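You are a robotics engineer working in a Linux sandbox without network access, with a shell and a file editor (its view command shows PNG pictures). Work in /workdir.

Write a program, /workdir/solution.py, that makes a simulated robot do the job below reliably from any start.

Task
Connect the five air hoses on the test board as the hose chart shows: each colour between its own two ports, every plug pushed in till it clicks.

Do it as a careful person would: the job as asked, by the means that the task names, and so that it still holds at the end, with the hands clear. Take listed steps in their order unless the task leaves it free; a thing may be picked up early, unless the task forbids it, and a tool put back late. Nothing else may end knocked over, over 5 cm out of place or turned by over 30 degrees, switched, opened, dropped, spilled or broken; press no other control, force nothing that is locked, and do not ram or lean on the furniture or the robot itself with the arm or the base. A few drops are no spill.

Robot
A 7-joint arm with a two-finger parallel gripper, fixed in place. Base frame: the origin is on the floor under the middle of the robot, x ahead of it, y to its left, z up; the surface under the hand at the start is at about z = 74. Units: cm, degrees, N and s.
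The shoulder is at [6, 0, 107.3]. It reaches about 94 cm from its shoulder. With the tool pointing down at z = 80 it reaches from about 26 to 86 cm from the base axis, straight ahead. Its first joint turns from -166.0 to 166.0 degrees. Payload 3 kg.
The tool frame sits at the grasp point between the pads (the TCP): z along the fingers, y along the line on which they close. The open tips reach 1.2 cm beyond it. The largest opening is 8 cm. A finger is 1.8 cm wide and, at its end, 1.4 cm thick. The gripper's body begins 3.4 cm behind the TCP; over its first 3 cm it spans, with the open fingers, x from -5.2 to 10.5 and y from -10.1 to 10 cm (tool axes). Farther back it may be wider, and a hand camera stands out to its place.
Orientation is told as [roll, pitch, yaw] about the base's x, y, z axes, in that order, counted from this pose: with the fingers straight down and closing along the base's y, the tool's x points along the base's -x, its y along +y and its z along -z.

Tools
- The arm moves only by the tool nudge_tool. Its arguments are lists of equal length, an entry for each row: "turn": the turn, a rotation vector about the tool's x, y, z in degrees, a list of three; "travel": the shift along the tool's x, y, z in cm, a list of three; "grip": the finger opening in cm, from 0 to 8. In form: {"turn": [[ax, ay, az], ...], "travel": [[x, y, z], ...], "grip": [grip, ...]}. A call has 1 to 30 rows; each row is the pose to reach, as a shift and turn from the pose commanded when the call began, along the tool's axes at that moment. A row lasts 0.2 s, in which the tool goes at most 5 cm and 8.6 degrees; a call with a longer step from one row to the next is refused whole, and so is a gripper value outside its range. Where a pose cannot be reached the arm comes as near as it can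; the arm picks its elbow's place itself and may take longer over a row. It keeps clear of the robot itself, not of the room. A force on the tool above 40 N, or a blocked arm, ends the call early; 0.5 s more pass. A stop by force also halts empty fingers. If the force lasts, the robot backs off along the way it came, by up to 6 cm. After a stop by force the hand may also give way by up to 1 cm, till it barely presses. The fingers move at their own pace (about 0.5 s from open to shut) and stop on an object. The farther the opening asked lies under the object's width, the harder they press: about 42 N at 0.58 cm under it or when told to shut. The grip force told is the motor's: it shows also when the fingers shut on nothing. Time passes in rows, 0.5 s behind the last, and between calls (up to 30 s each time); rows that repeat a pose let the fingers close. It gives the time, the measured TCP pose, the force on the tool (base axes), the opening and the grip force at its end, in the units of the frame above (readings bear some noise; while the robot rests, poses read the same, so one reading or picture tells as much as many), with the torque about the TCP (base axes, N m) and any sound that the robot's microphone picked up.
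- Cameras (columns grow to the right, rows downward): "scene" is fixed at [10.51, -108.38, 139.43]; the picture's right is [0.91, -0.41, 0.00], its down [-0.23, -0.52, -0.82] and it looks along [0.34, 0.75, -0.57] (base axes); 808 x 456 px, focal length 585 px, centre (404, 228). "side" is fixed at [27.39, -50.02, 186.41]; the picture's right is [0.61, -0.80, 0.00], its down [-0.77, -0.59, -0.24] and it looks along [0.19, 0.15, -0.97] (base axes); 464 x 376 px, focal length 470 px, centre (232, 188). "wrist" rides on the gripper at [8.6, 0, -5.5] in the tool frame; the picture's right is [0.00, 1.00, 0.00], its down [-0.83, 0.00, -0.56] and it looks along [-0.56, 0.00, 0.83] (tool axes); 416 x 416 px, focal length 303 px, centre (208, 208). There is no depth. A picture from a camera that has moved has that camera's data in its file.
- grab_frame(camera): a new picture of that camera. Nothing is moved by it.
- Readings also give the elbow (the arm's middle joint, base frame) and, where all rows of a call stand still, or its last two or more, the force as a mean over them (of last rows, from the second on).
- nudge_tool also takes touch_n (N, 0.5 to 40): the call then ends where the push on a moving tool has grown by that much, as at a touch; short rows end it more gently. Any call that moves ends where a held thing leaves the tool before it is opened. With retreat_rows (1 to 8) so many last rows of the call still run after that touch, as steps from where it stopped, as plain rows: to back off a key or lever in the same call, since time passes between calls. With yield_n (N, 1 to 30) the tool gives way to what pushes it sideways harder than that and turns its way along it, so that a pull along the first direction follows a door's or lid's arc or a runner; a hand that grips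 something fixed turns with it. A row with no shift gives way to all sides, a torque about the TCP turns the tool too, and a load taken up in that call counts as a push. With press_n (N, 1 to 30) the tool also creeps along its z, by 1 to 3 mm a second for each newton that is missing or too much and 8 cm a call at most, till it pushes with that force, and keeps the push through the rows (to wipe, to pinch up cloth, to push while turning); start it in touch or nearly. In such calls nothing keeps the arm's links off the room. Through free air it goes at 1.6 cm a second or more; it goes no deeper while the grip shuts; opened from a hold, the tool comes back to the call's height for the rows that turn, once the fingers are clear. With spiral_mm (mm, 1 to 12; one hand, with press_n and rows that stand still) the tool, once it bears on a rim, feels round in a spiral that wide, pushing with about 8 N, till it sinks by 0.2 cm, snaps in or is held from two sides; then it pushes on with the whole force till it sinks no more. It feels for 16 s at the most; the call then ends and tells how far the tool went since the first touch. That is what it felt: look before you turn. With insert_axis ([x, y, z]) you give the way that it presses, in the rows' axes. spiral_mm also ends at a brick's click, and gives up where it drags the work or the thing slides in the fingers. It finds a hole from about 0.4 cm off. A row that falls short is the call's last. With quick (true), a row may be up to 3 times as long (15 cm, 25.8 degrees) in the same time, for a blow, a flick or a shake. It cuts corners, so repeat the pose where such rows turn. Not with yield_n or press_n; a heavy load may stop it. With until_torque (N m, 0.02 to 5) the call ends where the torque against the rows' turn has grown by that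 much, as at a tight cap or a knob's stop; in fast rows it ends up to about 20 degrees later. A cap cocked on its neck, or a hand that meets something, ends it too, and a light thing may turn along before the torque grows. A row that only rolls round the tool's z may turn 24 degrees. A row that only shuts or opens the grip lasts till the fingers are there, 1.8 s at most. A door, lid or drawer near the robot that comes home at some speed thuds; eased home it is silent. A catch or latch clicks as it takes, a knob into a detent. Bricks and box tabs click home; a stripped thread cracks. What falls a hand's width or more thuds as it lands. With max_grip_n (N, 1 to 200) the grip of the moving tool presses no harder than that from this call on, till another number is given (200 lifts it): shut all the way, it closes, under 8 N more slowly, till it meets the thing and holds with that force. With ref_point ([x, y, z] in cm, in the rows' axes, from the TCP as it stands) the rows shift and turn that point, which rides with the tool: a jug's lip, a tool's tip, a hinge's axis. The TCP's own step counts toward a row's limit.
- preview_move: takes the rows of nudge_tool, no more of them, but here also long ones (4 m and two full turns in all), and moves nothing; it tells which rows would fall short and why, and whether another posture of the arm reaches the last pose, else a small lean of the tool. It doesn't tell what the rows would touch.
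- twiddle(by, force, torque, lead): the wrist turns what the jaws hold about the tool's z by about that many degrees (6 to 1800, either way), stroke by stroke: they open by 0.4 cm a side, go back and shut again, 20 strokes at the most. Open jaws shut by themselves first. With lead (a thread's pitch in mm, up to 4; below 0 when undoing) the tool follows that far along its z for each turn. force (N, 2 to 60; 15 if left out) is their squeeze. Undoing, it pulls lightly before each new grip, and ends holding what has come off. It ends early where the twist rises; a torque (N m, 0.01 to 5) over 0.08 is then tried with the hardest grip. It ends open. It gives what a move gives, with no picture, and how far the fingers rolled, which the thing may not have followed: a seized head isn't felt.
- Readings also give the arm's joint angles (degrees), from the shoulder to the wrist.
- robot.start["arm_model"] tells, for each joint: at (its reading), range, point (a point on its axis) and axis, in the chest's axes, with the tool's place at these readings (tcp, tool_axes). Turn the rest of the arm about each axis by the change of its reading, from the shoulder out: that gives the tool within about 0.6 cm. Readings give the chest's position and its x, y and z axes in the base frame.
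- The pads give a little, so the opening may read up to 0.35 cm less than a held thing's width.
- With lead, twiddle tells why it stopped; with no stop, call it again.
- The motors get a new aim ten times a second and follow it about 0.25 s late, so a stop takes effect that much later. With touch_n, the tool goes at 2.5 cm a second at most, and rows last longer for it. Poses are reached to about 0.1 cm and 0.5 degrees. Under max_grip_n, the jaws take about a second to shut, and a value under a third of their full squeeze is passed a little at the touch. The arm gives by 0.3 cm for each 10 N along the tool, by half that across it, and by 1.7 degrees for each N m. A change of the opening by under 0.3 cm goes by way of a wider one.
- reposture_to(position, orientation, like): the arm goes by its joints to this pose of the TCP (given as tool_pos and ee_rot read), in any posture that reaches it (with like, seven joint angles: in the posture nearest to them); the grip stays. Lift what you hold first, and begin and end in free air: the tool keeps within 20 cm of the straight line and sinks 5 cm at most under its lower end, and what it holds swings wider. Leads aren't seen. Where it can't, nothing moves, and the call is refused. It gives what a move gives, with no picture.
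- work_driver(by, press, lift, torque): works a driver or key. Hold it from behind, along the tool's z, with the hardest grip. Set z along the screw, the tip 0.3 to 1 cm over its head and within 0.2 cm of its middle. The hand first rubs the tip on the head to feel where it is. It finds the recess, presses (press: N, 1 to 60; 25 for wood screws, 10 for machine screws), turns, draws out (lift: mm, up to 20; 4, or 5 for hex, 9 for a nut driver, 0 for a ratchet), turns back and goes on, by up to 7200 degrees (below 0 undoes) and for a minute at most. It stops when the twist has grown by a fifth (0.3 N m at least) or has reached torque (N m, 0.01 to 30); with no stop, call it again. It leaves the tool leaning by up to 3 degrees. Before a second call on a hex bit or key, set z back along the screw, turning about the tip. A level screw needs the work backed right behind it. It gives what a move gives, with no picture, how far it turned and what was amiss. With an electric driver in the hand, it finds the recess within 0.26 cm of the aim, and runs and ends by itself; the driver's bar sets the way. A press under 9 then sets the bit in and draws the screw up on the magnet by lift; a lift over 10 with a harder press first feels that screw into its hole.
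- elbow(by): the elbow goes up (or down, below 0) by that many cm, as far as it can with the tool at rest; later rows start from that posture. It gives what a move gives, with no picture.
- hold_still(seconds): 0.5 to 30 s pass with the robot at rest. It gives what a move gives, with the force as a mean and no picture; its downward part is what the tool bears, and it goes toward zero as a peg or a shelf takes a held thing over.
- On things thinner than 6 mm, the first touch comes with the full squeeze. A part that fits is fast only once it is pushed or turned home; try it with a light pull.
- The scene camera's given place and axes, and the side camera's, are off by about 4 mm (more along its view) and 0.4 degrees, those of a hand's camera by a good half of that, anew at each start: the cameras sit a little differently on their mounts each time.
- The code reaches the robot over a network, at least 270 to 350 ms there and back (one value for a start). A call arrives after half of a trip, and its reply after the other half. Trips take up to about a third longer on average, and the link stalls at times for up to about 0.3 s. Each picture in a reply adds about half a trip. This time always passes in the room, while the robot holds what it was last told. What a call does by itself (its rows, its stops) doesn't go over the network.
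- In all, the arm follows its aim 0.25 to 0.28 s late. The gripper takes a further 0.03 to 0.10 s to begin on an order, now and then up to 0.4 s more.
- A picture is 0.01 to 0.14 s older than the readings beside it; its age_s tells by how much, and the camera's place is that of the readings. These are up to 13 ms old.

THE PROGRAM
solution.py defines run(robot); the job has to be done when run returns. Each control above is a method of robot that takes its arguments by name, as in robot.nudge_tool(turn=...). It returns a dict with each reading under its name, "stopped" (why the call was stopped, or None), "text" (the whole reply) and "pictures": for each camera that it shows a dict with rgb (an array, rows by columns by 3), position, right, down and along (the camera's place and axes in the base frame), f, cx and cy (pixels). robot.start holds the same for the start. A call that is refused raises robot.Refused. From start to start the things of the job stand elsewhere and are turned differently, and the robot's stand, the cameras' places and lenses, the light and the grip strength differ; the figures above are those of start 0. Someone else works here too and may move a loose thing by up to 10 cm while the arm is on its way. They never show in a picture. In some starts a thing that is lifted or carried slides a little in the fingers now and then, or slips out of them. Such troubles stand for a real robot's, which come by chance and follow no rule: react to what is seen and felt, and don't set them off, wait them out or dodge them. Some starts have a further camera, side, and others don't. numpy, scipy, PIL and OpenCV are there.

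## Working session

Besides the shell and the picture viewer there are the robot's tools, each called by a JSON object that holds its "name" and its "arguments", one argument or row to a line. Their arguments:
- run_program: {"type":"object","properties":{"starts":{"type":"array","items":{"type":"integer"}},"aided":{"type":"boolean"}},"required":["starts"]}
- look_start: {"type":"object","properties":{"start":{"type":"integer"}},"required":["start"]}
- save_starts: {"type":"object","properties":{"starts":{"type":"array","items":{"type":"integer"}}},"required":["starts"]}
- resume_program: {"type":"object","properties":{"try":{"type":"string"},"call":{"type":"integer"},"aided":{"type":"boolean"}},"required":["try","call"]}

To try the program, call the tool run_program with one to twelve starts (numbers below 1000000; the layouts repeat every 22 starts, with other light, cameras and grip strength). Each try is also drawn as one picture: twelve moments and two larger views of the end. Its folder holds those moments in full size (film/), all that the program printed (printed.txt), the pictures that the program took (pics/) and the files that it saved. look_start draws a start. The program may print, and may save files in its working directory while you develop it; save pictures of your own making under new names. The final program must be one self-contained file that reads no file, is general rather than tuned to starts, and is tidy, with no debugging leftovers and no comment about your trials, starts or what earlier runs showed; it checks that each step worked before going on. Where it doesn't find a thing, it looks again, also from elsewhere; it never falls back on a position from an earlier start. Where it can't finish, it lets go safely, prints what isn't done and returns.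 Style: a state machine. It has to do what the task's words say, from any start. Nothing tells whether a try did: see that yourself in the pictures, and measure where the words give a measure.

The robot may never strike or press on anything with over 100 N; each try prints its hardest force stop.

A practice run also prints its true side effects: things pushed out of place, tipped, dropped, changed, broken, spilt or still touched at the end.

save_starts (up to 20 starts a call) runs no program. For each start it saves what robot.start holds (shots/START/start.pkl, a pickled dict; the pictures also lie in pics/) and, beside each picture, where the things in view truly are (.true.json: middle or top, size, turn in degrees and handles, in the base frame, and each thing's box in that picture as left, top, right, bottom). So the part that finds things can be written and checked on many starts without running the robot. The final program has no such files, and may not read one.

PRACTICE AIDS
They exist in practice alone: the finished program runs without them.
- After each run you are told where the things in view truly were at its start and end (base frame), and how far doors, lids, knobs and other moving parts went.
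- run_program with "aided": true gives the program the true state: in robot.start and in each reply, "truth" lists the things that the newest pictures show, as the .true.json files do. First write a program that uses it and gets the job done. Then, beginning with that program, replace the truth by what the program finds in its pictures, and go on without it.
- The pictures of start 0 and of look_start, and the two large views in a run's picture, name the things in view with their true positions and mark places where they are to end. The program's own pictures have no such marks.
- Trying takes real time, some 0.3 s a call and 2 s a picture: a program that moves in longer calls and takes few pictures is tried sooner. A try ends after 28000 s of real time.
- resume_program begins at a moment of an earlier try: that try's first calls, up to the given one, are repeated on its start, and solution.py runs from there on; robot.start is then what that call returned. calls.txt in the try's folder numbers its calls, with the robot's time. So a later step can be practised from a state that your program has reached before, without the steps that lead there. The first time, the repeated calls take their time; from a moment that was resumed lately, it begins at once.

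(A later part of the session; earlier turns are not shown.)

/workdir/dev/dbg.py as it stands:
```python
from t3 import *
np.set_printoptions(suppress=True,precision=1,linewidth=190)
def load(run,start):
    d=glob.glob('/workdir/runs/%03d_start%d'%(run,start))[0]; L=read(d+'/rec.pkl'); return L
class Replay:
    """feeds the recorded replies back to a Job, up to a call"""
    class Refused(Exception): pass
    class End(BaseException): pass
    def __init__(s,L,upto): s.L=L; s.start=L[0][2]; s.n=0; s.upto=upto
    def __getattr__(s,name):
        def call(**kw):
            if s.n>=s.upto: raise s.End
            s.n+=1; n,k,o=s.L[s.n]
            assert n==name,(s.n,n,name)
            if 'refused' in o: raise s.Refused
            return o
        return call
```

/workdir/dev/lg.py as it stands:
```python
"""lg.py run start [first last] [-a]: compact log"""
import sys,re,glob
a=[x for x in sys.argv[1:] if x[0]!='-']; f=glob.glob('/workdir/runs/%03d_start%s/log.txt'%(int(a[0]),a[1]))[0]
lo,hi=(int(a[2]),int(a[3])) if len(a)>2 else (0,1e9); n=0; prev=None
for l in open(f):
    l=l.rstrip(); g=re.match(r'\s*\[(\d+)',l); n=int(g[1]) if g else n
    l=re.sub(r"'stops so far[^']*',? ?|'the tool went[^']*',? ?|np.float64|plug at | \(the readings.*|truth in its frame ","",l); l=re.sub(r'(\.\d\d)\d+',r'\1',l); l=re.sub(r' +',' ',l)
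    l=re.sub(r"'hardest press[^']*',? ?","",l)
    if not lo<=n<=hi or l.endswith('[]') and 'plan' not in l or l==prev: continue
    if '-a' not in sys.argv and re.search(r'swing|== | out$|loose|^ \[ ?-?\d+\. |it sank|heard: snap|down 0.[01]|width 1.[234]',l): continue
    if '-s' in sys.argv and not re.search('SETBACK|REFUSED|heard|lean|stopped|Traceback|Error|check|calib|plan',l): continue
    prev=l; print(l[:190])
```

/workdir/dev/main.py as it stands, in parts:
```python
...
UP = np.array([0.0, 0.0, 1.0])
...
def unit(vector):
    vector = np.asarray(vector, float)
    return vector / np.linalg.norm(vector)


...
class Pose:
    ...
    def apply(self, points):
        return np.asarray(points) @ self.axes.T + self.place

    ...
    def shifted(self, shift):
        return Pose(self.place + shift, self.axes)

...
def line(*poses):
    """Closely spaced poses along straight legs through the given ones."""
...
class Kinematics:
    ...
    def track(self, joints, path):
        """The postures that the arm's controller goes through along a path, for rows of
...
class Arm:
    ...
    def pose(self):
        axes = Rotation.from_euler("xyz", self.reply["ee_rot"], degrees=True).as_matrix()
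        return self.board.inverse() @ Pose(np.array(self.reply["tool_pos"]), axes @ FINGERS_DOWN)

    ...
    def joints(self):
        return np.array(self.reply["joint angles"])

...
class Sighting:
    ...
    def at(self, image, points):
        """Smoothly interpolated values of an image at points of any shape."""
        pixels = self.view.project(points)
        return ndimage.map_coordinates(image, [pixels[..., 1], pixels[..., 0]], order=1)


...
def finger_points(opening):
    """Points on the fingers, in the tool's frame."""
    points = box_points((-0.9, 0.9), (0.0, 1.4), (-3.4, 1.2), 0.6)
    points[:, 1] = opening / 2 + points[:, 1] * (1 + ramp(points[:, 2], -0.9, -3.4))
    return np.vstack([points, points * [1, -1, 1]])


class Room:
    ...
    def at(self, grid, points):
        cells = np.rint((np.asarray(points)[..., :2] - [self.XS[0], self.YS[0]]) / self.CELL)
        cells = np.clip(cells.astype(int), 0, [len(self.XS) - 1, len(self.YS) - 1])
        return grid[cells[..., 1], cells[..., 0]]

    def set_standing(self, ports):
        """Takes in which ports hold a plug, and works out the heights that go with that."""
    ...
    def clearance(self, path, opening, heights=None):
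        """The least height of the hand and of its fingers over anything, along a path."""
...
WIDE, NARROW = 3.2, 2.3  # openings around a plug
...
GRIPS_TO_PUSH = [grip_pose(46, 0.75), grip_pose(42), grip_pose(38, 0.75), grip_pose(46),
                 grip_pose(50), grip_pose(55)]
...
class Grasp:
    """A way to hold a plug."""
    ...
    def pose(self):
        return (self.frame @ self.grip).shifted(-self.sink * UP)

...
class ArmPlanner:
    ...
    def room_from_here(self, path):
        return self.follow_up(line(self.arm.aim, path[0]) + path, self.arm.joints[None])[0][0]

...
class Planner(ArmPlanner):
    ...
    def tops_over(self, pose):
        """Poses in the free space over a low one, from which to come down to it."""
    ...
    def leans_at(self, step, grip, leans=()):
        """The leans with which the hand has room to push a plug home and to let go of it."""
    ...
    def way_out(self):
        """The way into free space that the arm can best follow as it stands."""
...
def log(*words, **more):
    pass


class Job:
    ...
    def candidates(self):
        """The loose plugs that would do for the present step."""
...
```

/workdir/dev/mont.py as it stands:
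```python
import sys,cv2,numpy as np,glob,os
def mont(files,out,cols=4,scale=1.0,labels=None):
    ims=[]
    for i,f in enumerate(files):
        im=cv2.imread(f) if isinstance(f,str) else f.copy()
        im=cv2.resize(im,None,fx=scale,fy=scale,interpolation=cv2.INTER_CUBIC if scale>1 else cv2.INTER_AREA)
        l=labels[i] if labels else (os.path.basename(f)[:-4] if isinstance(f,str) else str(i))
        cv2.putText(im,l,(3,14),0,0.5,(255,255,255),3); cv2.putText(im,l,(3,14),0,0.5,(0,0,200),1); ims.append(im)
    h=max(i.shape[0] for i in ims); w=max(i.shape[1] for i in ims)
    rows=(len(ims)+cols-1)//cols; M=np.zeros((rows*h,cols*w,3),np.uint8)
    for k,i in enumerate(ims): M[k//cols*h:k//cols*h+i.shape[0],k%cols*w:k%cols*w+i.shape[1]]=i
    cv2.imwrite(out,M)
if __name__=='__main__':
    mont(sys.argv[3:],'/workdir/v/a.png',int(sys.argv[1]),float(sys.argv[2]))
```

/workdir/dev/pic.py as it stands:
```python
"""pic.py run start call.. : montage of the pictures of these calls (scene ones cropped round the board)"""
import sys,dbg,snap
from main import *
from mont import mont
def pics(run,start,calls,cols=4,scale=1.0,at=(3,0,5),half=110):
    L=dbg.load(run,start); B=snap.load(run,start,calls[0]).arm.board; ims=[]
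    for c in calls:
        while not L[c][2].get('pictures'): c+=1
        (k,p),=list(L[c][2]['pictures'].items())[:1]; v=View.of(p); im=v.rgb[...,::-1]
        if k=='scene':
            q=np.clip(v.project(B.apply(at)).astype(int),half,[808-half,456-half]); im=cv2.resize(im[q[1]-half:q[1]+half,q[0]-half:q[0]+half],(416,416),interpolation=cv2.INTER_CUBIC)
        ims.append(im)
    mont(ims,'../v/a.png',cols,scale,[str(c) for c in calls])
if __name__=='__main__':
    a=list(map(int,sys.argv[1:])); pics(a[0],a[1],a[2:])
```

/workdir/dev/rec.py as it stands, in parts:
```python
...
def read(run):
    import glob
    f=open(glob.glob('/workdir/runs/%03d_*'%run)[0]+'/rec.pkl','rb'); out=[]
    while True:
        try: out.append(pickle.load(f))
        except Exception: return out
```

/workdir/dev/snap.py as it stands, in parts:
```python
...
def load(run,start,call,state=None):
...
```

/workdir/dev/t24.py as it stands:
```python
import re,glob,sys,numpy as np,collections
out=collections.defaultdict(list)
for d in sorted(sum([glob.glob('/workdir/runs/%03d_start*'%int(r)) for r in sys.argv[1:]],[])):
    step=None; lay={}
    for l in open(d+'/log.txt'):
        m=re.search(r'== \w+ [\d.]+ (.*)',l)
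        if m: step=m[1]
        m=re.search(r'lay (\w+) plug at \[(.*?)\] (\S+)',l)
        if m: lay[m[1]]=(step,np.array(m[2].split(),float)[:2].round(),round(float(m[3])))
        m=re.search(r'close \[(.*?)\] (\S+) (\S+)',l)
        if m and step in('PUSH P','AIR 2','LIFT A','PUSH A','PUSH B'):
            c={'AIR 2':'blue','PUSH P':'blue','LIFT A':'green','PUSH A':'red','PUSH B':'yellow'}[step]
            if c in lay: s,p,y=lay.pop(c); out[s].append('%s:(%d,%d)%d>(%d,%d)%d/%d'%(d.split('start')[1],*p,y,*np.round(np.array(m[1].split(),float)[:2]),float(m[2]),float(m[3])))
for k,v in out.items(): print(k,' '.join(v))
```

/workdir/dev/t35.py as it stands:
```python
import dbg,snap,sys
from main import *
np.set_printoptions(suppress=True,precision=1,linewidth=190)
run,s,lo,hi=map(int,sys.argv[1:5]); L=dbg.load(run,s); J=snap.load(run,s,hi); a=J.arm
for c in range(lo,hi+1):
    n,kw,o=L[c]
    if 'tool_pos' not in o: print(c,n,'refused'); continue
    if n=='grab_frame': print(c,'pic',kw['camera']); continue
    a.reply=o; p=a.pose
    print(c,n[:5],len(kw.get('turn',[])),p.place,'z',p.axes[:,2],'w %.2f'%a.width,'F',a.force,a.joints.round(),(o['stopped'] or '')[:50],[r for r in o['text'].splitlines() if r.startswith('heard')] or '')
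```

View /workdir/v/a.png

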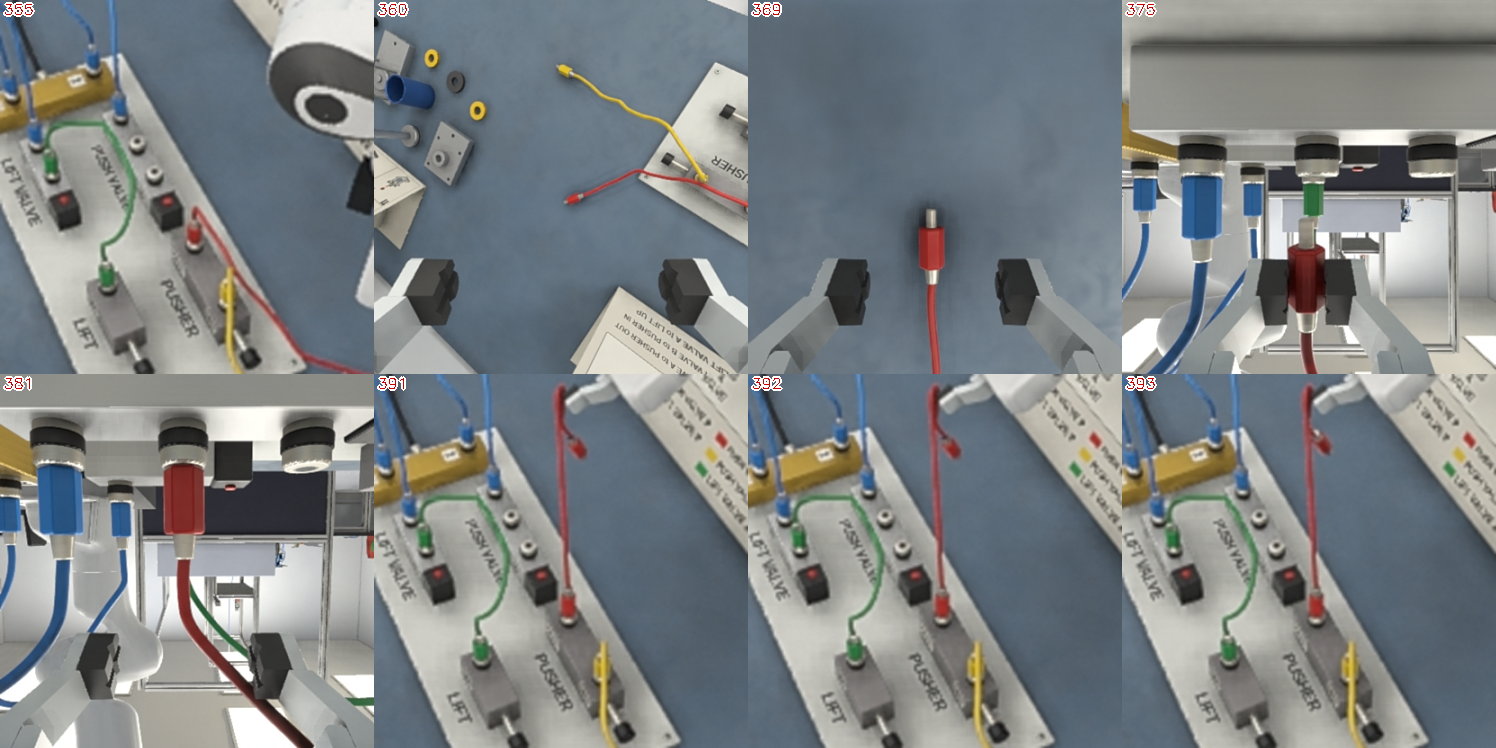

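```bash
cd /workdir/dev; export OMP_NUM_THREADS=1; cat > t44.py <<'EOF'
import snap,sys,re
from main import *
J=snap.load(36,118,378,'let_go'); P=J.planner; print(J.at,J.arm.kinematics.limits.round().tolist(),J.arm.joints,P.shoulder)
J.room.set_standing({*J.seated,J.step.port}); pose=J.arm.aim
for back, rise in ((11, 3), (8, 5), (6, 3), (4, 1), (0, 3)):
    clear = pose.shifted(-back * pose.axes[:, 2] + rise * UP)
    for top in P.tops_over(clear):
        path = line(pose, clear, top)
        h,r=J.arm.kinematics.track(J.arm.joints[None],[J.arm.board@p for p in path])
        print(back,rise,top.place.round(),'clear %.1f'%J.room.clearance(path[3:], NARROW + 0.3),'first leg %.1f'%J.room.clearance(line(pose,clear)[3:] or [clear], NARROW + 0.3),'room %.1f'%P.room_from_here(path),'first %.1f'%P.room_from_here(line(pose,clear)),h[-1,0].round())
EOF
python t44.py
cat > t45.py <<'EOF'
# which way out was used at each let_go
import glob,re,sys,dbg,snap,collections,numpy as np
from main import *
for run in (35,36):
  for d in sorted(glob.glob('/workdir/runs/%03d_start*'%run)):
    s=int(d.split('start')[1]); t=open(d+'/log.txt').read(); out=[]
    for c,port in re.findall(r'\[(\d+)\] == let_go \S+ (.*)',t):
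        J=snap.load(run,s,int(c),'let_go'); J.room.set_standing({*J.seated,J.step.port}); pose=J.arm.aim
        p=J.planner.way_out(); back=max((pose.place-q.place)[:2]@unit(pose.axes[:2,2]) for q in p if q.place[2]<pose.place[2]+10)
        if back<6.5: out.append('%s %.1f r%.1f'%(port,back,J.planner.room_from_here(p)))
    print(s,out,flush=True)
EOF
python t45.py
```

```text
(377, 'let_go') [[-164.0, 164.0], [-99.0, 99.0], [-164.0, 164.0], [33.0, 168.0], [-164.0, 164.0], [-33.0, 140.0], [-209.0, 119.0]] [  70.7   53.3    6.4   81.6  -17.   105.1 -187.7] [-41.58929682  23.49873699  33.28856162]
11 3 [16.  6. 36.] clear -6.9 first leg -6.9 room -269.6 first -18.9 [  91.   59.  -32.   37.   -2.  145. -216.]
11 3 [16.  6. 36.] clear -6.9 first leg -6.9 room -49.5 first -18.9 [  77.   77.   -1.  -16.  -11.  148. -202.]
11 3 [16.  6. 36.] clear -6.9 first leg -6.9 room -269.6 first -18.9 [  91.   59.  -32.   37.   -2.  145. -216.]
8 5 [13.  6. 36.] clear -4.7 first leg -4.7 room -20.5 first -11.3 [  82.   68.  -17.   12.  -12.  157. -212.]
8 5 [13.  6. 36.] clear -4.7 first leg -4.7 room -11.3 first -11.3 [  68.   24.   10.   79.  -11.  107. -193.]
8 5 [13.  6. 36.] clear -4.7 first leg -4.7 room -20.5 first -11.3 [  82.   68.  -17.   12.  -12.  157. -212.]
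6 3 [11.  6. 36.] clear -4.5 first leg -4.5 room -13.1 first -13.1 [  76.   49.    5.   44.  -21.  145. -199.]
6 3 [11.  6. 36.] clear -4.5 first leg -4.5 room -13.1 first -13.1 [  67.   21.   10.   84.  -11.  105. -193.]
6 3 [11.  6. 36.] clear -4.5 first leg -4.5 room -13.1 first -13.1 [  76.   49.    5.   44.  -21.  145. -199.]
4 1 [ 9.  6. 36.] clear -3.4 first leg -3.4 room -12.8 first -12.8 [  74.   42.    6.   57.  -20.  140. -197.]
4 1 [ 9.  6. 36.] clear -3.4 first leg -3.4 room -12.8 first -12.8 [  66.   17.   10.   89.  -10.  103. -194.]
4 1 [ 9.  6. 36.] clear -3.4 first leg -3.4 room -12.8 first -12.8 [  74.   42.    6.   57.  -20.  140. -197.]
0 3 [ 6.  6. 36.] clear -0.0 first leg -0.0 room 5.8 first 5.8 [  72.   33.    7.   72.  -18.  134. -196.]
0 3 [ 6.  6. 36.] clear -0.0 first leg -0.0 room 5.8 first 5.8 [  65.   11.    9.   98.  -10.  100. -195.]
0 3 [ 6.  6. 36.] clear -0.0 first leg -0.0 room 5.8 first 5.8 [  72.   33.    7.   72.  -18.  134. -196.]
110 ['PUSH P 6.5 r6.4', 'PUSH A 3.5 r5.3']
111 ['LIFT UP 4.5 r6.2']
126 ['LIFT P 5.6 r17.2', 'AIR 1 5.6 r29.5', 'PUSH A 6.4 r2.2']
127 ['LIFT UP 5.0 r6.1']
128 ['LIFT UP 2.8 r-5.3']
129 ['LIFT UP 2.8 r-2.6', 'PUSHER OUT 5.6 r14.0']
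130 ['LIFT UP 0.0 r-4.0', 'PUSHER OUT 0.0 r-1.2']
131 ['LIFT UP 4.7 r4.1', 'LIFT A 4.9 r29.5', 'PUSH P 6.3 r5.7']
112 ['AIR 2 5.4 r8.3', 'PUSH P 0.0 r4.4']
113 ['LIFT UP 3.8 r-6.2']
114 ['PUSH P 0.0 r14.5']
115 ['LIFT UP 2.9 r-4.8', 'LIFT P 6.4 r2.0', 'PUSHER OUT 5.0 r4.4']
116 ['AIR 2 5.0 r28.5', 'PUSH A 5.5 r18.5']
117 []
118 ['LIFT UP 2.8 r-3.0', 'AIR 1 6.5 r29.6', 'PUSH A 0.0 r5.8']
119 ['LIFT UP 3.4 r5.0']
120 ['LIFT UP 0.0 r-0.9']
121 ['AIR 2 5.0 r1.2']
122 ['LIFT P 5.6 r17.3']
123 ['PUSH B 4.5 r10.6']
```

```bash
cd /workdir/dev; export OMP_NUM_THREADS=1; python t35.py 36 118 645 664 | grep -v grab | cut -c1-170;  python t35.py 36 118 753 766 | grep -v grab | cut -c1-170; python -c "
import pic
pic.pics(36,118,[601,627,630,644,659,671,677,760],cols=4,scale=0.9,half=80,at=(6,-20,8))"
```

```text
645 nudge 8 [ 13.  -18.    3.8] z [-0.1  0.1 -1. ] w 3.22 F [-0.  -0.1 -0.1] [  54.   51.   -1.   84.    1.   53. -180.]  
646 nudge 8 [ 12.9 -17.8   1.6] z [-0.1  0.1 -1. ] w 3.22 F [ 0.6 -0.4  0. ] [  53.   53.   -1.   84.    1.   51. -180.]  
647 nudge 3 [ 12.9 -17.8   1.6] z [-0.1  0.1 -1. ] w 1.22 F [ 0.1 -0.   0.3] [  53.   53.   -1.   84.    1.   51. -180.]  
648 nudge 30 [ -3.1 -30.4   4.6] z [ 0.   0.1 -1. ] w 1.21 F [0.2 0.9 1.2] [  44.   45.  -11.   97.   17.   43. -136.]  
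649 nudge 3 [ -3.2 -30.9   3.9] z [ 0.   0.1 -1. ] w 1.21 F [0.2 2.1 0.4] [  44.   46.  -10.   95.   17.   43. -137.]  
650 nudge 7 [ -3.7 -32.3   2. ] z [ 0.   0.1 -1. ] w 1.21 F [1.3 2.9 2.7] [  42.   49.  -10.   92.   17.   43. -137.]  
651 nudge 3 [ -3.9 -32.3   2. ] z [ 0.   0.1 -1. ] w 3.21 F [0.4 2.  1.5] [  42.   49.  -10.   92.   17.   43. -138.]  
652 nudge 11 [ -4.1 -32.8  21.5] z [ 0.   0.1 -1. ] w 3.21 F [ 1.7  3.5 -3.7] [  44.   31.  -13.   92.   12.   61. -134.] stopped in row 10: the force on the tool changed
653 nudge 3 [ -4.  -32.6  21.4] z [ 0.   0.1 -1. ] w 7.99 F [ 0.6  2.4 -1.8] [  44.   31.  -13.   92.   12.   61. -134.]  
654 nudge 7 [ -4.1 -32.6  21.9] z [ 0.   0.1 -1. ] w 7.99 F [ 0.7  3.6 -3.1] [  44.   31.  -13.   91.   11.   63. -135.] stopped in row 2: the force on the tool changed b
655 nudge 3 [ -4.1 -32.6  21.9] z [ 0.   0.1 -1. ] w 7.99 F [ 0.9  4.  -3. ] [  44.   31.  -13.   91.   11.   63. -135.]  
656 nudge 7 [ -4.  -32.3  22.7] z [-0.   0.1 -1. ] w 7.99 F [ 1.1  3.4 -4. ] [  44.   31.  -13.   90.   10.   65. -134.] stopped in row 2: the force on the tool changed b
657 nudge 3 [ -4.  -32.3  22.7] z [-0.   0.1 -1. ] w 7.99 F [ 1.   4.5 -3.7] [  44.   31.  -13.   90.   10.   65. -134.]  
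658 nudge 7 [ -3.8 -32.   23.4] z [-0.   0.1 -1. ] w 7.99 F [ 1.5  4.2 -4.4] [  44.   31.  -12.   89.    9.   67. -134.] stopped in row 2: the force on the tool changed b
659 nudge 3 [ -3.8 -32.   23.4] z [-0.   0.1 -1. ] w 7.99 F [ 1.   4.1 -4. ] [  44.   30.  -12.   89.    9.   66. -134.]  
661 nudge 11 [ -5.3 -30.7  37.8] z [-0.5 -0.2 -0.8] w 7.99 F [ 0.4  0.4 -0.2] [ 64.  29. -30.  76. -17.  90. -66.]  ['heard: thud']
662 nudge 1 [ -5.  -30.6  37.6] z [-0.5 -0.2 -0.8] w 7.99 F [-0.5 -1.   0. ] [ 65.  30. -30.  76. -18.  90. -66.]  
664 nudge 3 [  1.8 -26.9  38. ] z [-0.4 -0.3 -0.8] w 7.99 F [ 0.4  0.1 -1. ] [ 70.  26. -26.  80. -20.  83. -61.]  
754 nudge 6 [ -3.  -24.6   4.5] z [-0.  -0.1 -1. ] w 3.22 F [ 0.3 -0.2  0.2] [ 16.  40.  23. 111. -39.  34. -90.]  
755 nudge 8 [ -2.7 -24.    2.4] z [-0.  -0.1 -1. ] w 3.22 F [-0.6 -0.1  0.3] [ 17.  42.  22. 111. -41.  32. -88.]  
756 nudge 3 [ -2.7 -24.    2.4] z [-0.  -0.1 -1. ] w 1.25 F [0.3 0.1 0.2] [ 18.  42.  22. 111. -41.  32. -88.]  
757 nudge 24 [ -3.  -30.5   4. ] z [-0.1 -0.4 -0.9] w 1.24 F [1.  2.3 0.9] [ 24.  44.  15. 104. -62.  34. -74.]  
758 nudge 7 [ -3.5 -31.9   2. ] z [-0.1 -0.4 -0.9] w 1.24 F [2.1 1.5 1. ] [ 24.  47.  14. 100. -63.  33. -74.]  
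759 nudge 3 [ -3.5 -32.    2. ] z [-0.1 -0.4 -0.9] w 3.19 F [0.2 0.5 0.3] [ 24.  47.  14. 100. -63.  33. -74.]  
760 nudge 11 [ -2.  -27.6  26.1] z [-0.1 -0.4 -0.9] w 3.19 F [-0.6  1.3 -2.3] [ 18.  18.  26. 110. -41.  49. -91.]  
761 nudge 3 [ -2.  -27.5  26.1] z [-0.2 -0.4 -0.9] w 7.99 F [ 0.3  1.5 -1.7] [ 18.  18.  26. 110. -41.  49. -91.]  
763 nudge 8 [  1.7 -26.6  37.8] z [-0.4 -0.3 -0.8] w 7.99 F [ 0.6  0.  -1.1] [ 33.  26.  22.  80. -40.  90. -51.]  ['heard: pop']
764 nudge 1 [  2.  -26.7  37.8] z [-0.4 -0.3 -0.8] w 7.99 F [-1.1  0.4 -0.9] [ 34.  26.  22.  79. -40.  90. -51.]  
766 nudge 3 [ -4.9 -30.7  37.7] z [-0.5 -0.2 -0.8] w 7.99 F [ 0.9  0.6 -0.3] [ 30.  29.  19.  74. -38.  97. -56.]  
```

View /workdir/v/a.png

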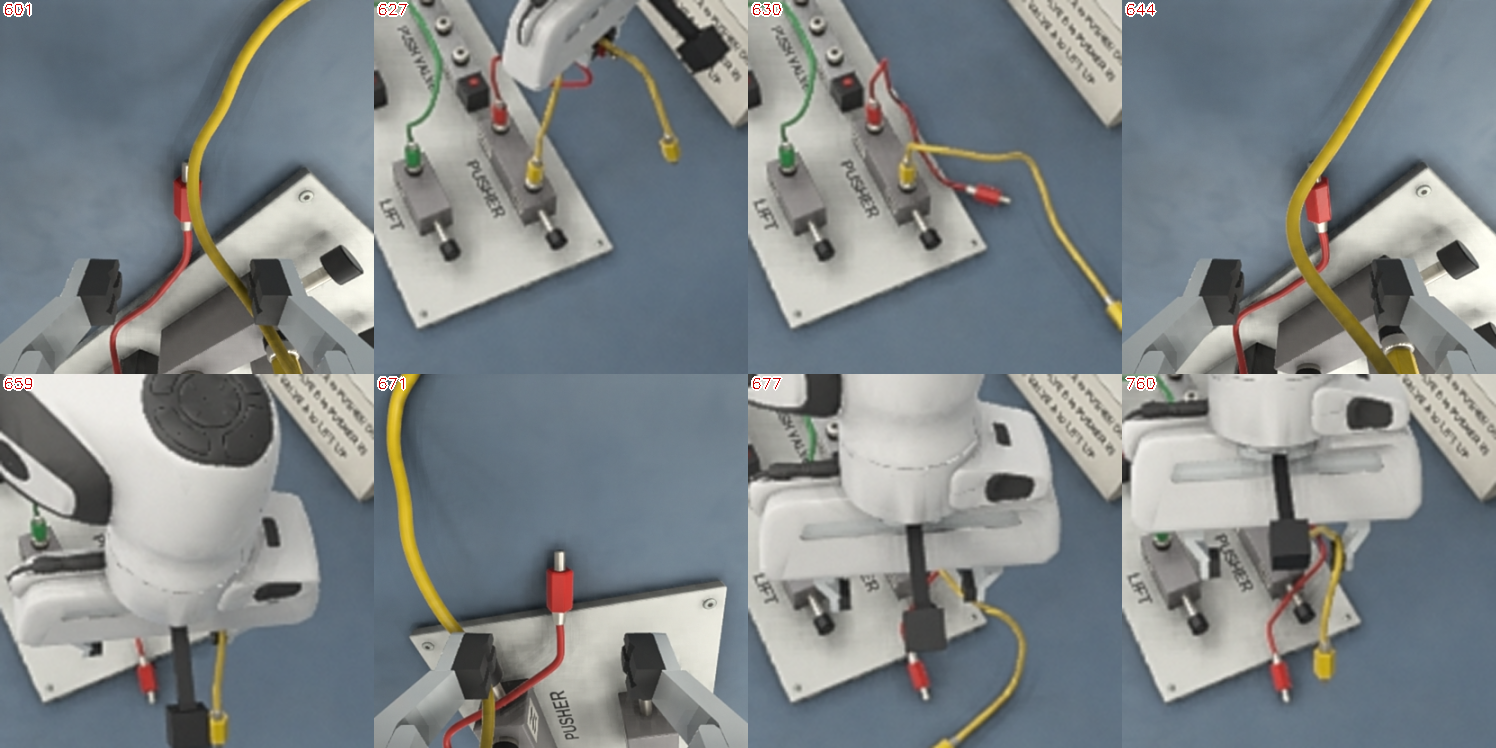

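```bash
cd /workdir/dev; export OMP_NUM_THREADS=1; python t24.py 36 | fold -w 200; for s in 112 116 120 117; do echo "--- $s"; c=$(grep -m1 "find_plug.*PUSH P" ../runs/036_start$s/log.txt | sed 's/\[\([0-9]*\)\].*/\1/'); d=$(grep -m1 "find_plug.*PUSH A" ../runs/036_start$s/log.txt | sed 's/\[\([0-9]*\)\].*/\1/'); python lg.py 36 $s $c $d | grep -v "^\[[0-9]*\] \(held\|down\|stands\)" | cut -c1-150; done
```

```text
LIFT P 112:(17,26)1>(19,24)16/6 113:(15,28)10>(16,26)16/8 114:(15,28)10>(17,27)18/11 115:(14,30)19>(15,28)20/16 116:(14,30)19>(15,28)19/12 117:(18,24)-9>(19,20)-6/19 118:(15,28)10>(17,27)22/17 119:(15
,28)10>(17,27)17/14 120:(15,28)10>(17,26)17/11 121:(14,30)19>(15,27)67/8 122:(17,26)1>(17,24)0/11 123:(15,28)10>(18,27)23/14
LIFT UP 112:(-8,-36)-88>(-7,-36)-87/15 113:(-8,-36)-88>(-7,-37)-86/18 114:(-8,-36)-88>(-9,-36)-80/17 115:(-8,-36)-88>(-6,-37)-99/19 116:(-8,-36)-88>(-7,-37)-88/17 117:(-8,-36)-88>(-7,-37)-87/16 118:(-
8,-36)-88>(-9,-37)-92/17 119:(-8,-36)-88>(-5,-37)-96/20 120:(-8,-36)-88>(-8,-37)-88/18 121:(-8,-36)-88>(-7,-37)-87/15 122:(-8,-36)-88>(-7,-37)-87/16 123:(-8,-36)-88>(-7,-37)-88/18
AIR 1 112:(19,41)14>(18,37)15/0 113:(20,40)16>(23,38)20/0 114:(19,41)14>(15,39)21/0 115:(19,41)14>(15,36)-4/0 116:(16,43)20>(13,41)35/0 117:(19,41)14>(20,38)20/0 118:(17,42)22>(16,40)27/5 119:(19,41)1
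4>(16,39)21/0 120:(19,41)14>(18,38)10/0 121:(19,41)14>(21,38)26/0 122:(19,41)14>(20,33)-1/0 123:(19,41)14>(18,42)37/1
PUSHER OUT 112:(15,-33)-30>(13,-17)-3/45 113:(7,-35)-60>(9,-34)-69/29 114:(15,-33)-41>(15,-33)-53/11 115:(9,-34)-52>(11,-34)-55/25 116:(15,-33)-30>(27,-21)-1/10 117:(9,-34)-52>(10,-34)-61/15 118:(15,-
33)-30>(14,-34)-57/19 119:(13,-34)-38>(15,-32)-38/18 120:(13,-34)-38>(16,-33)-51/18 121:(15,-33)-30>(18,-32)-42/12 122:(15,-33)-30>(15,-34)-55/10 123:(11,-34)-45>(23,-12)43/22
PUSHER IN 112:(1,-42)-86>(2,-42)-98/0 113:(6,-42)-69>(6,-42)-65/9 114:(6,-42)-69>(5,-43)-79/15 115:(6,-42)-69>(5,-42)-63/10 116:(1,-42)-86>(1,-44)-89/9 117:(6,-42)-69>(5,-43)-81/17 119:(6,-42)-69>(6,-
44)-79/16 120:(1,-42)-86>(-2,-43)-98/8 121:(6,-42)-69>(7,-44)-89/18 122:(1,-42)-86>(1,-42)-88/19 123:(6,-42)-69>(7,-43)-75/18
--- 112
[266] plan ['blue [18.1 37.1 0.6]'] ('blue [18.1 37.1 0.6]', (-3.0), (1.66)) ['blue [25.9 33.1 0.6]']
[272] close [18.09 37.1 0.65] 15.9 0.0 0.96 0.0 True
[272] grasp 1.66 0.0 0 60.0 [-0.45 0. 0.96] [ 0. -1. 0.] 3.2
 [279 nudge_tool t=916.0] ['out of reach, approached as far as the arm can: row 10 (row 10: joint 5, 6 at its end (1 is at the shoulder); short by 1.4
 [281 nudge_tool t=919.0] ['out of reach, approached as far as the arm can: row 2 (row 2: joint 5, 6 at its end (1 is at the shoulder); short by 1.7 c
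[292] plan ['blue [18.6 34.7 0.9]'] ('blue [18.6 34.7 0.9]', (3.6), (8.33)) []
[297] close [18.56 34.67 0.65] 9.1 0.0 0.95 0.0 True
[298] SETBACK cannot get at the blue [18.6 34.7 0.6]
[308] plan ['blue [18.6 34.7 0.6]'] ('blue [18.6 34.7 0.6]', (4.8), (9.66)) ['blue [25.9 33.1 0.6]']
[313] close [18.55 34.65 0.65] 8.9 0.0 0.96 0.0 True
[313] grasp 1.66 0.0 0 60.0 [-0.45 0. 0.96] [ 0. -1. 0.] 3.2
 [318 nudge_tool t=1000.2] ['stopped in row 5: the held thing left the tool; the commanded pose is now the measured one']
[319] SETBACK the arm stopped short: stopped in row 5: the held thing left the tool; the commanded pose is now the measured one
[329] plan ['blue [16.6 38.9 0.6]'] ('blue [16.6 38.9 0.6]', (11.9), (5.0)) []
[335] close [16.61 38.81 0.65] 27.6 0.0 0.96 0.0 True
[336] SETBACK cannot get at the blue [16.6 38.8 0.6]
[347] plan ['blue [16.6 38.8 0.6]'] ('blue [16.6 38.8 0.6]', (2.3), (11.33)) ['blue [25.9 33.1 0.6]']
[352] close [16.59 38.8 0.65] 27.2 0.0 0.95 0.0 True
[352] grasp 3.33 0.0 0 75.0 [-0.45 0. 0.9 ] [ 0. -1. 0.] 3.2
[367] plan ['blue [18.3 34.2 0.9]'] ('blue [18.3 34.2 0.9]', (11.9), (16.0)) ['blue [25.9 33.1 0.6]']
[373] close [18.29 34.19 0.65] 8.9 0.0 0.95 0.0 True
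[374] SETBACK cannot get at the blue [18.3 34.2 0.6]
[385] plan ['blue [18.3 34.2 0.6]'] None []
[400] plan ['blue [18.3 34.2 0.6]'] None []
[421] plan ['blue [18.3 34.2 0.6]'] None []
[433] arch [(18.70, [2.4, 28.4, 5.6], 47, 29), (16.70, [3.8, 29.5, 4.7], 34, 28), (14.70, [5.3, 30.4, 3.7], 25, 26), (12.70, [7.0, 31.0, 2.9], 22, 24)
[438] close [10.48 32.3 1.51] 21.7 16.0 0.0 8.70 True
[438] grasp 8.9 0.0 0 84.0 [0. 0. 0.2] [ 0. -1. 0.] 3.2
[441] width 0.37 27.7
[453] plan ['blue [17.5 37. 0.8]'] ('blue [17.5 37. 0.8]', (-3.8), (0.0)) ['blue [25.9 33.1 0.6]']
[460] close [17.47 36.95 0.65] 19.9 0.0 0.96 0.0 True
[460] grasp 0.0 0.0 0 45.0 [-0.45 0. 0.96] [ 0. -1. 0.] 3.2
[477] plan ['blue [18.5 34.2 0.8]'] None []
[492] plan ['blue [18.6 34.2 0.6]'] None []
[514] plan ['blue [18.6 34.3 0.6]'] None []
[526] arch [(18.70, [2.8, 28.5, 5.4], 36, 21), (16.70, [4.4, 29.4, 4.5], 27, 29), (14.70, [5.9, 30.1, 3.5], 24, 28), (12.70, [7.6, 30.8, 2.7], 19, 21)
[531] close [ 9.43 31.34 2.07] 16.7 19.1 0.0 10.70 True
[531] grasp 9.56 0.0 0 81.0 [0. 0. 0.2] [ 0. -1. 0.] 3.2
[534] width 0.38 27.7
[546] plan ['blue [10.6 42.5 0.6]'] ('blue [10.6 42.5 0.6]', (7.0), (1.66)) []
[552] close [10.68 42.38 0.65] 49.5 0.0 0.96 0.0 True
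[552] grasp 1.66 0.0 0 42.0 [-0.45 0. 0.96] [ 0. -1. 0.] 3.2
[560] pushed [0.09 0.01 1.29] aside 0.09 tip 0.10 tail -0.15 True [0.2 0.4 6. ] 1634.1
--- 116
[250] plan ['blue [12.8 40.8 0.6]'] ('blue [12.8 40.8 0.6]', (-4.5), (1.66)) ['blue [29. 27.2 0.6]']
[256] close [12.81 40.84 0.65] 35.5 0.0 0.96 0.0 True
[257] SETBACK cannot get at the blue [12.8 40.8 0.6]
[267] plan ['blue [12.8 40.8 0.6]'] None []
[282] plan ['blue [12.8 40.8 0.6]'] None []
[303] plan ['blue [12.8 40.8 0.6]'] None []
[316] SETBACK found no blue plug that the hand can get at
[326] plan ['blue [12.8 40.8 0.6]'] None []
[341] plan ['blue [12.8 40.8 0.6]'] None []
[362] plan ['blue [12.8 40.8 0.6]'] None []
[374] arch [(18.70, [2.0, 28.6, 5.6], 67, 24), (16.70, [2.8, 30.3, 4.8], 64, 30), (14.70, [3.6, 31.8, 3.7], 56, 29), (12.70, [4.7, 33.1, 2.9], 47, 24)
[379] close [ 7.25 35.94 1.55] 49.1 17.6 0.0 8.70 True
[379] grasp 8.9 0.0 0 82.0 [0. 0. 0.2] [ 0. -1. 0.] 3.2
[382] width 0.4 24.7
[394] plan ['blue [22.5 29.7 0.6]'] ('blue [22.5 29.7 0.6]', (-0.2), (5.0)) []
[400] close [22.55 29.79 0.65] -8.5 0.0 0.97 0.0 True
[400] grasp 5.0 0.0 0 46.0 [-0.45 0. 0.96] [ 0. -1. 0.] 3.2
[408] pushed [-0.05 0.07 1.27] aside -0.05 tip 0.10 tail 0.04 True [-0.4 -0.3 6.5] 1068.2
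--- 120
[297] plan ['blue [17.5 38.3 0.6]'] ('blue [17.5 38.3 0.6]', (-0.4), (8.33)) []
[302] close [17.5 38.21 0.65] 10.2 0.0 0.95 0.0 True
[303] SETBACK cannot get at the blue [17.5 38.2 0.6]
[313] plan ['blue [17.5 38.2 0.6]'] ('blue [17.5 38.2 0.6]', (-0.3), (8.33)) []
[318] close [17.5 38.23 0.65] 10.3 0.0 0.96 0.0 True
[319] SETBACK cannot get at the blue [17.5 38.2 0.6]
[329] plan ['blue [17.5 38.2 0.6]'] None []
[344] plan ['blue [17.5 38.2 0.6]'] None []
[367] plan ['blue [17.5 38.2 0.6]'] None []
[380] arch [(18.70, [3.5, 29.0, 6.6], 67, 35), (16.70, [4.4, 30.5, 5.6], 48, 27), (14.70, [5.8, 31.7, 4.8], 38, 25), (12.70, [7.3, 32.7, 4.0], 41, 26)
[385] close [ 9.75 35.23 2.09] 33.2 20.9 0.0 8.70 True
[385] grasp 8.9 0.0 0 79.0 [0. 0. 0.2] [ 0. -1. 0.] 3.2
[388] width 0.37 33.8
[400] plan ['blue [24.8 22.9 0.6]'] ('blue [24.8 22.9 0.6]', (2.8), (8.33)) []
[405] close [24.85 22.9 0.65] -37.8 0.0 0.96 0.0 True
[405] grasp 8.33 0.0 0 55.0 [-0.45 0. 0.96] [ 0. -1. 0.] 3.2
[413] pushed [-0. 0.07 1.33] aside -0.00 tip 0.10 tail 0.06 True [-0.3 1.2 5.5] 1210.9
--- 117
[356] plan ['blue [19.7 38.1 0.6]'] ('blue [19.7 38.1 0.6]', (-4.6), (3.33)) ['blue [ 9.4 43.6 0.6]']
[361] close [19.74 38.09 0.65] 20.7 0.0 0.95 0.0 True
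[361] grasp 3.33 0.0 0 75.0 [-0.45 0. 0.9 ] [ 0. -1. 0.] 3.2
[376] plan ['blue [ 9. 43.7 0.6]'] ('blue [ 9. 43.7 0.6]', (-2.1), (3.33)) ['blue [21.4 38. 0.6]']
[381] close [ 8.95 43.64 0.87] 52.5 11.1 0.95 0.0 True
[381] grasp 1.66 0.0 0 60.0 [-0.45 0. 0.96] [ 0. -1. 0.] 3.2
 [385 nudge_tool t=1197.9] ['stopped in row 3: the held thing left the tool; the commanded pose is now the measured one']
[386] SETBACK the arm stopped short: stopped in row 3: the held thing left the tool; the commanded pose is now the measured one
[395] plan ['blue [ 7.6 42.8 0.6]'] ('blue [ 7.6 42.8 0.6]', (6.3), (11.33)) ['blue [21.4 38. 0.6]']
[400] close [ 7.52 42.79 0.83] 52.1 8.9 0.91 0.0 True
[400] grasp 1.66 0.0 0 60.0 [-0.45 0. 0.96] [ 0. -1. 0.] 2.3
 [405 nudge_tool t=1263.2] ["stopped in row 7: the force on the tool changed by as much as was asked; the commanded pose now lies on the row's line, a
[415] plan ['blue [14.6 41.6 0.6]'] ('blue [14.6 41.6 0.6]', (-3.5), (3.33)) ['blue [21.4 38. 0.6]']
[420] close [14.62 41.69 0.94] 40.9 9.8 0.96 0.0 True
[420] grasp 1.66 0.0 0 60.0 [-0.45 0. 0.96] [ 0. -1. 0.] 3.2
[435] plan ['blue [ 9.1 43.7 1.3]'] ('blue [ 9.1 43.7 1.3]', (7.4), (3.33)) []
[441] close [ 9.16 43.69 0.89] 55.7 12.3 0.95 0.0 True
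[442] SETBACK cannot get at the blue [ 9.2 43.7 0.9]
[453] plan ['blue [ 9.2 43.7 0.9]'] ('blue [ 9.2 43.7 0.9]', (11.0), (19.33)) ['blue [21.4 38. 0.6]']
[459] close [ 9.11 43.72 1.05] 55.6 18.6 0.95 0.0 True
[459] grasp 6.33 0.0 12 75.0 [-0.45 0. 0.9 ] [ 0. -1. 0.] 3.2
[474] plan ['blue [14.9 41. 0.6]'] ('blue [14.9 41. 0.6]', (-4.9), (3.33)) ['blue [21.4 38. 0.6]']
[479] close [14.83 41.08 0.84] 41.3 9.8 0.96 0.0 True
[479] grasp 1.66 0.0 0 60.0 [-0.45 0. 0.96] [ 0. -1. 0.] 3.2
[494] plan ['blue [14.5 41.1 0.8]'] ('blue [14.5 41.1 0.8]', (5.7), (8.33)) []
[499] close [14.46 41.13 0.86] 41.2 9.0 0.95 0.0 True
[499] grasp 8.33 0.0 0 55.0 [-0.45 0. 0.96] [ 0. -1. 0.] 3.2
[507] pushed [0.04 0.05 1.35] aside 0.04 tip 0.00 tail -0.01 True [-0.5 0.5 5.4] 1587.2
```

```bash
cd /workdir/dev; export OMP_NUM_THREADS=1; cat > t46.py <<'EOF'
import snap,sys,re
from main import *
from mont import mont
ims=[]
for s,c in ((112,385),(116,267),(120,329),(117,415)):
    J=snap.load(36,s,c+1,'find_plug'); J2=snap.load(36,s,c+60,'inspect'); R=J2.room
    im=np.full(R.bare.shape+(3,),90,np.uint8); im[R.bare]=(150,130,110); h=np.clip(R.heights*9,0,255).astype(np.uint8)
    im[R.heights>0.5]=np.stack([h,h,h*0+200],-1)[R.heights>0.5]; im[R.supply]=0; im[R.hoses['blue']]=(255,80,0)
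    sub=im[int((0+68)*4):int((64+68)*4),int((-15+32)*4):int((49+32)*4)][::-1]
    ims.append(cv2.resize(sub,(448,448),interpolation=cv2.INTER_NEAREST))
import dbg
for s,c in ((112,297),(116,256),(120,302),(117,420)):
    L=dbg.load(36,s); k=c-2
    while not L[k][2].get('pictures'): k+=1
    ims.append(cv2.resize(list(L[k][2]['pictures'].values())[0]['rgb'][...,::-1],(448,448)))
mont(ims,'../v/a.png',4,0.85,['']*8)
EOF
python t46.py; cat why.py
```

```text
"""why.py run start call [state]: why each grasp of the candidates fails"""
import snap,sys
from main import *
np.set_printoptions(suppress=True,precision=0,linewidth=200)
def why(J,plug,n=8):
    P=J.planner; st=J.step; K=P.kinematics
    G=P.grasps_for(st,plug); print(plug,round(plug.yaw),round(plug.pitch),'shoulder',P.shoulder,len(G),'grasps')
    for g in G[:n]:
        j=K.postures(J.arm.board@g.pose); ar=P.arm_room(j) if len(j) else np.zeros(0); ok=P.postures(g.pose); o=[]
        for _,w in zip(range(6),P.ways_on(st,g)):
            if len(ok):
                h,room=K.track(ok,[J.arm.board@p for p in w]); cl=P.arm_room(h.reshape(-1,7)).reshape(len(w),-1); k=np.minimum(room,cl.min(0)).argmax()
                o.append('%d/%d@%d'%(max(room[k],-99),max(cl[:,k].min(),-99),cl[:,k].argmin()))
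        print('  slant %d roll %d cost %d'%(np.degrees(np.arccos(g.grip.axes[0,2])),g.roll,g.cost),'ik',len(j),'best arm',ar.max().round() if len(j) else None,'ok',len(ok),o,'downs',len(list(P.ways_down(g))))
if __name__=='__main__':
    a=list(map(int,sys.argv[1:4])); J=snap.load(*a,sys.argv[4] if len(sys.argv)>4 else None); print(J.at,J.step.port)
    for p in J.candidates(): why(J,p)
```

View /workdir/v/a.png

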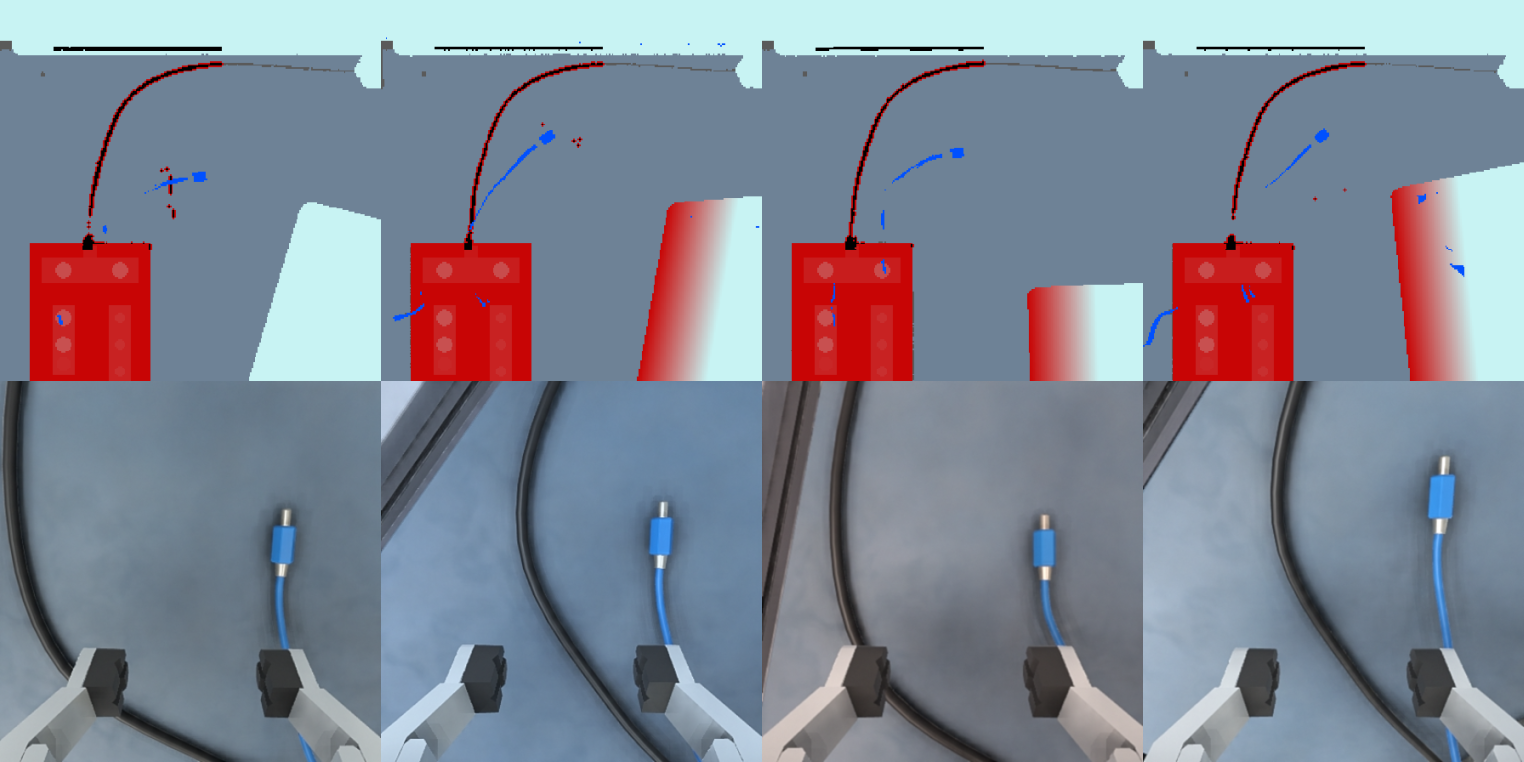

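```bash
cd /workdir/dev; export OMP_NUM_THREADS=1; cat > t47.py <<'EOF'
import snap,sys,re,why
from main import *
J=snap.load(36,120,330,'find_plug'); P=J.planner; R=J.room
p=J.candidates()[0]; why.why(J,p)
for g in GRIPS_TO_PUSH:
    G=Grasp(p,0,g,WIDE); pts=G.pose.apply(R.HAND); gap=pts[:,2]-R.at(R.heights,pts); k=gap.argmin()
    f=G.pose.apply(finger_points(WIDE))
    print(list(P.leans_at(J.step,g))[:3],gap[k].round(2),pts[k].round(1),R.HAND[k].round(1),(f[:,2]-R.at(R.heights,f)).min().round(2))
lab,n=ndimage.label(R.supply); print([(int((lab==k).sum()),R.GROUND[lab==k].mean(0)[:2].round()) for k in range(1,n+1)])
EOF
python t47.py
```

```text
blue plug at [18. 38.  1.] 10 0 shoulder [-42.  24.  33.] 4 grasps
  slant 42 roll 0 cost 1 ik 45 best arm 8.0 ok 0 [] downs 9
  slant 46 roll 0 cost 5 ik 54 best arm 15.0 ok 3 ['-99/4@40', '-99/5@0', '-94/11@0', '-87/10@36', '-91/5@0', '-91/5@0'] downs 9
  slant 49 roll 0 cost 6 ik 61 best arm 33.0 ok 7 ['-99/4@40', '-99/-14@35', '-99/6@0', '-99/0@40', '-92/2@43', '-99/7@43'] downs 9
  slant 55 roll 0 cost 8 ik 86 best arm 36.0 ok 31 ['21/16@0', '18/16@0', '22/16@0', '21/16@0', '24/16@0', '24/16@0'] downs 9
[0, -20, -40] 1.1 [10. 39.  1.] [-5. -2. -5.] -0.09
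[0, -20, -40] 0.82 [10. 39.  1.] [-5. -2. -5.] 0.14
[0, -20, -40] 0.13 [10. 39.  0.] [-5. -2. -5.] -0.05
[0, -20, -40] 1.31 [10. 39.  1.] [-5. -2. -5.] 0.12
[0, -20, -40] 1.79 [10. 39.  2.] [-5. -2. -5.] 0.11
[0, -20, -40] 2.4 [10. 39.  2.] [-5. -2. -5.] 0.11
[(186, array([ 1., 33.])), (2, array([10., 23.])), (3, array([ 2., 23.])), (121, array([14., 51.])), (160, array([11., 56.]))]
```

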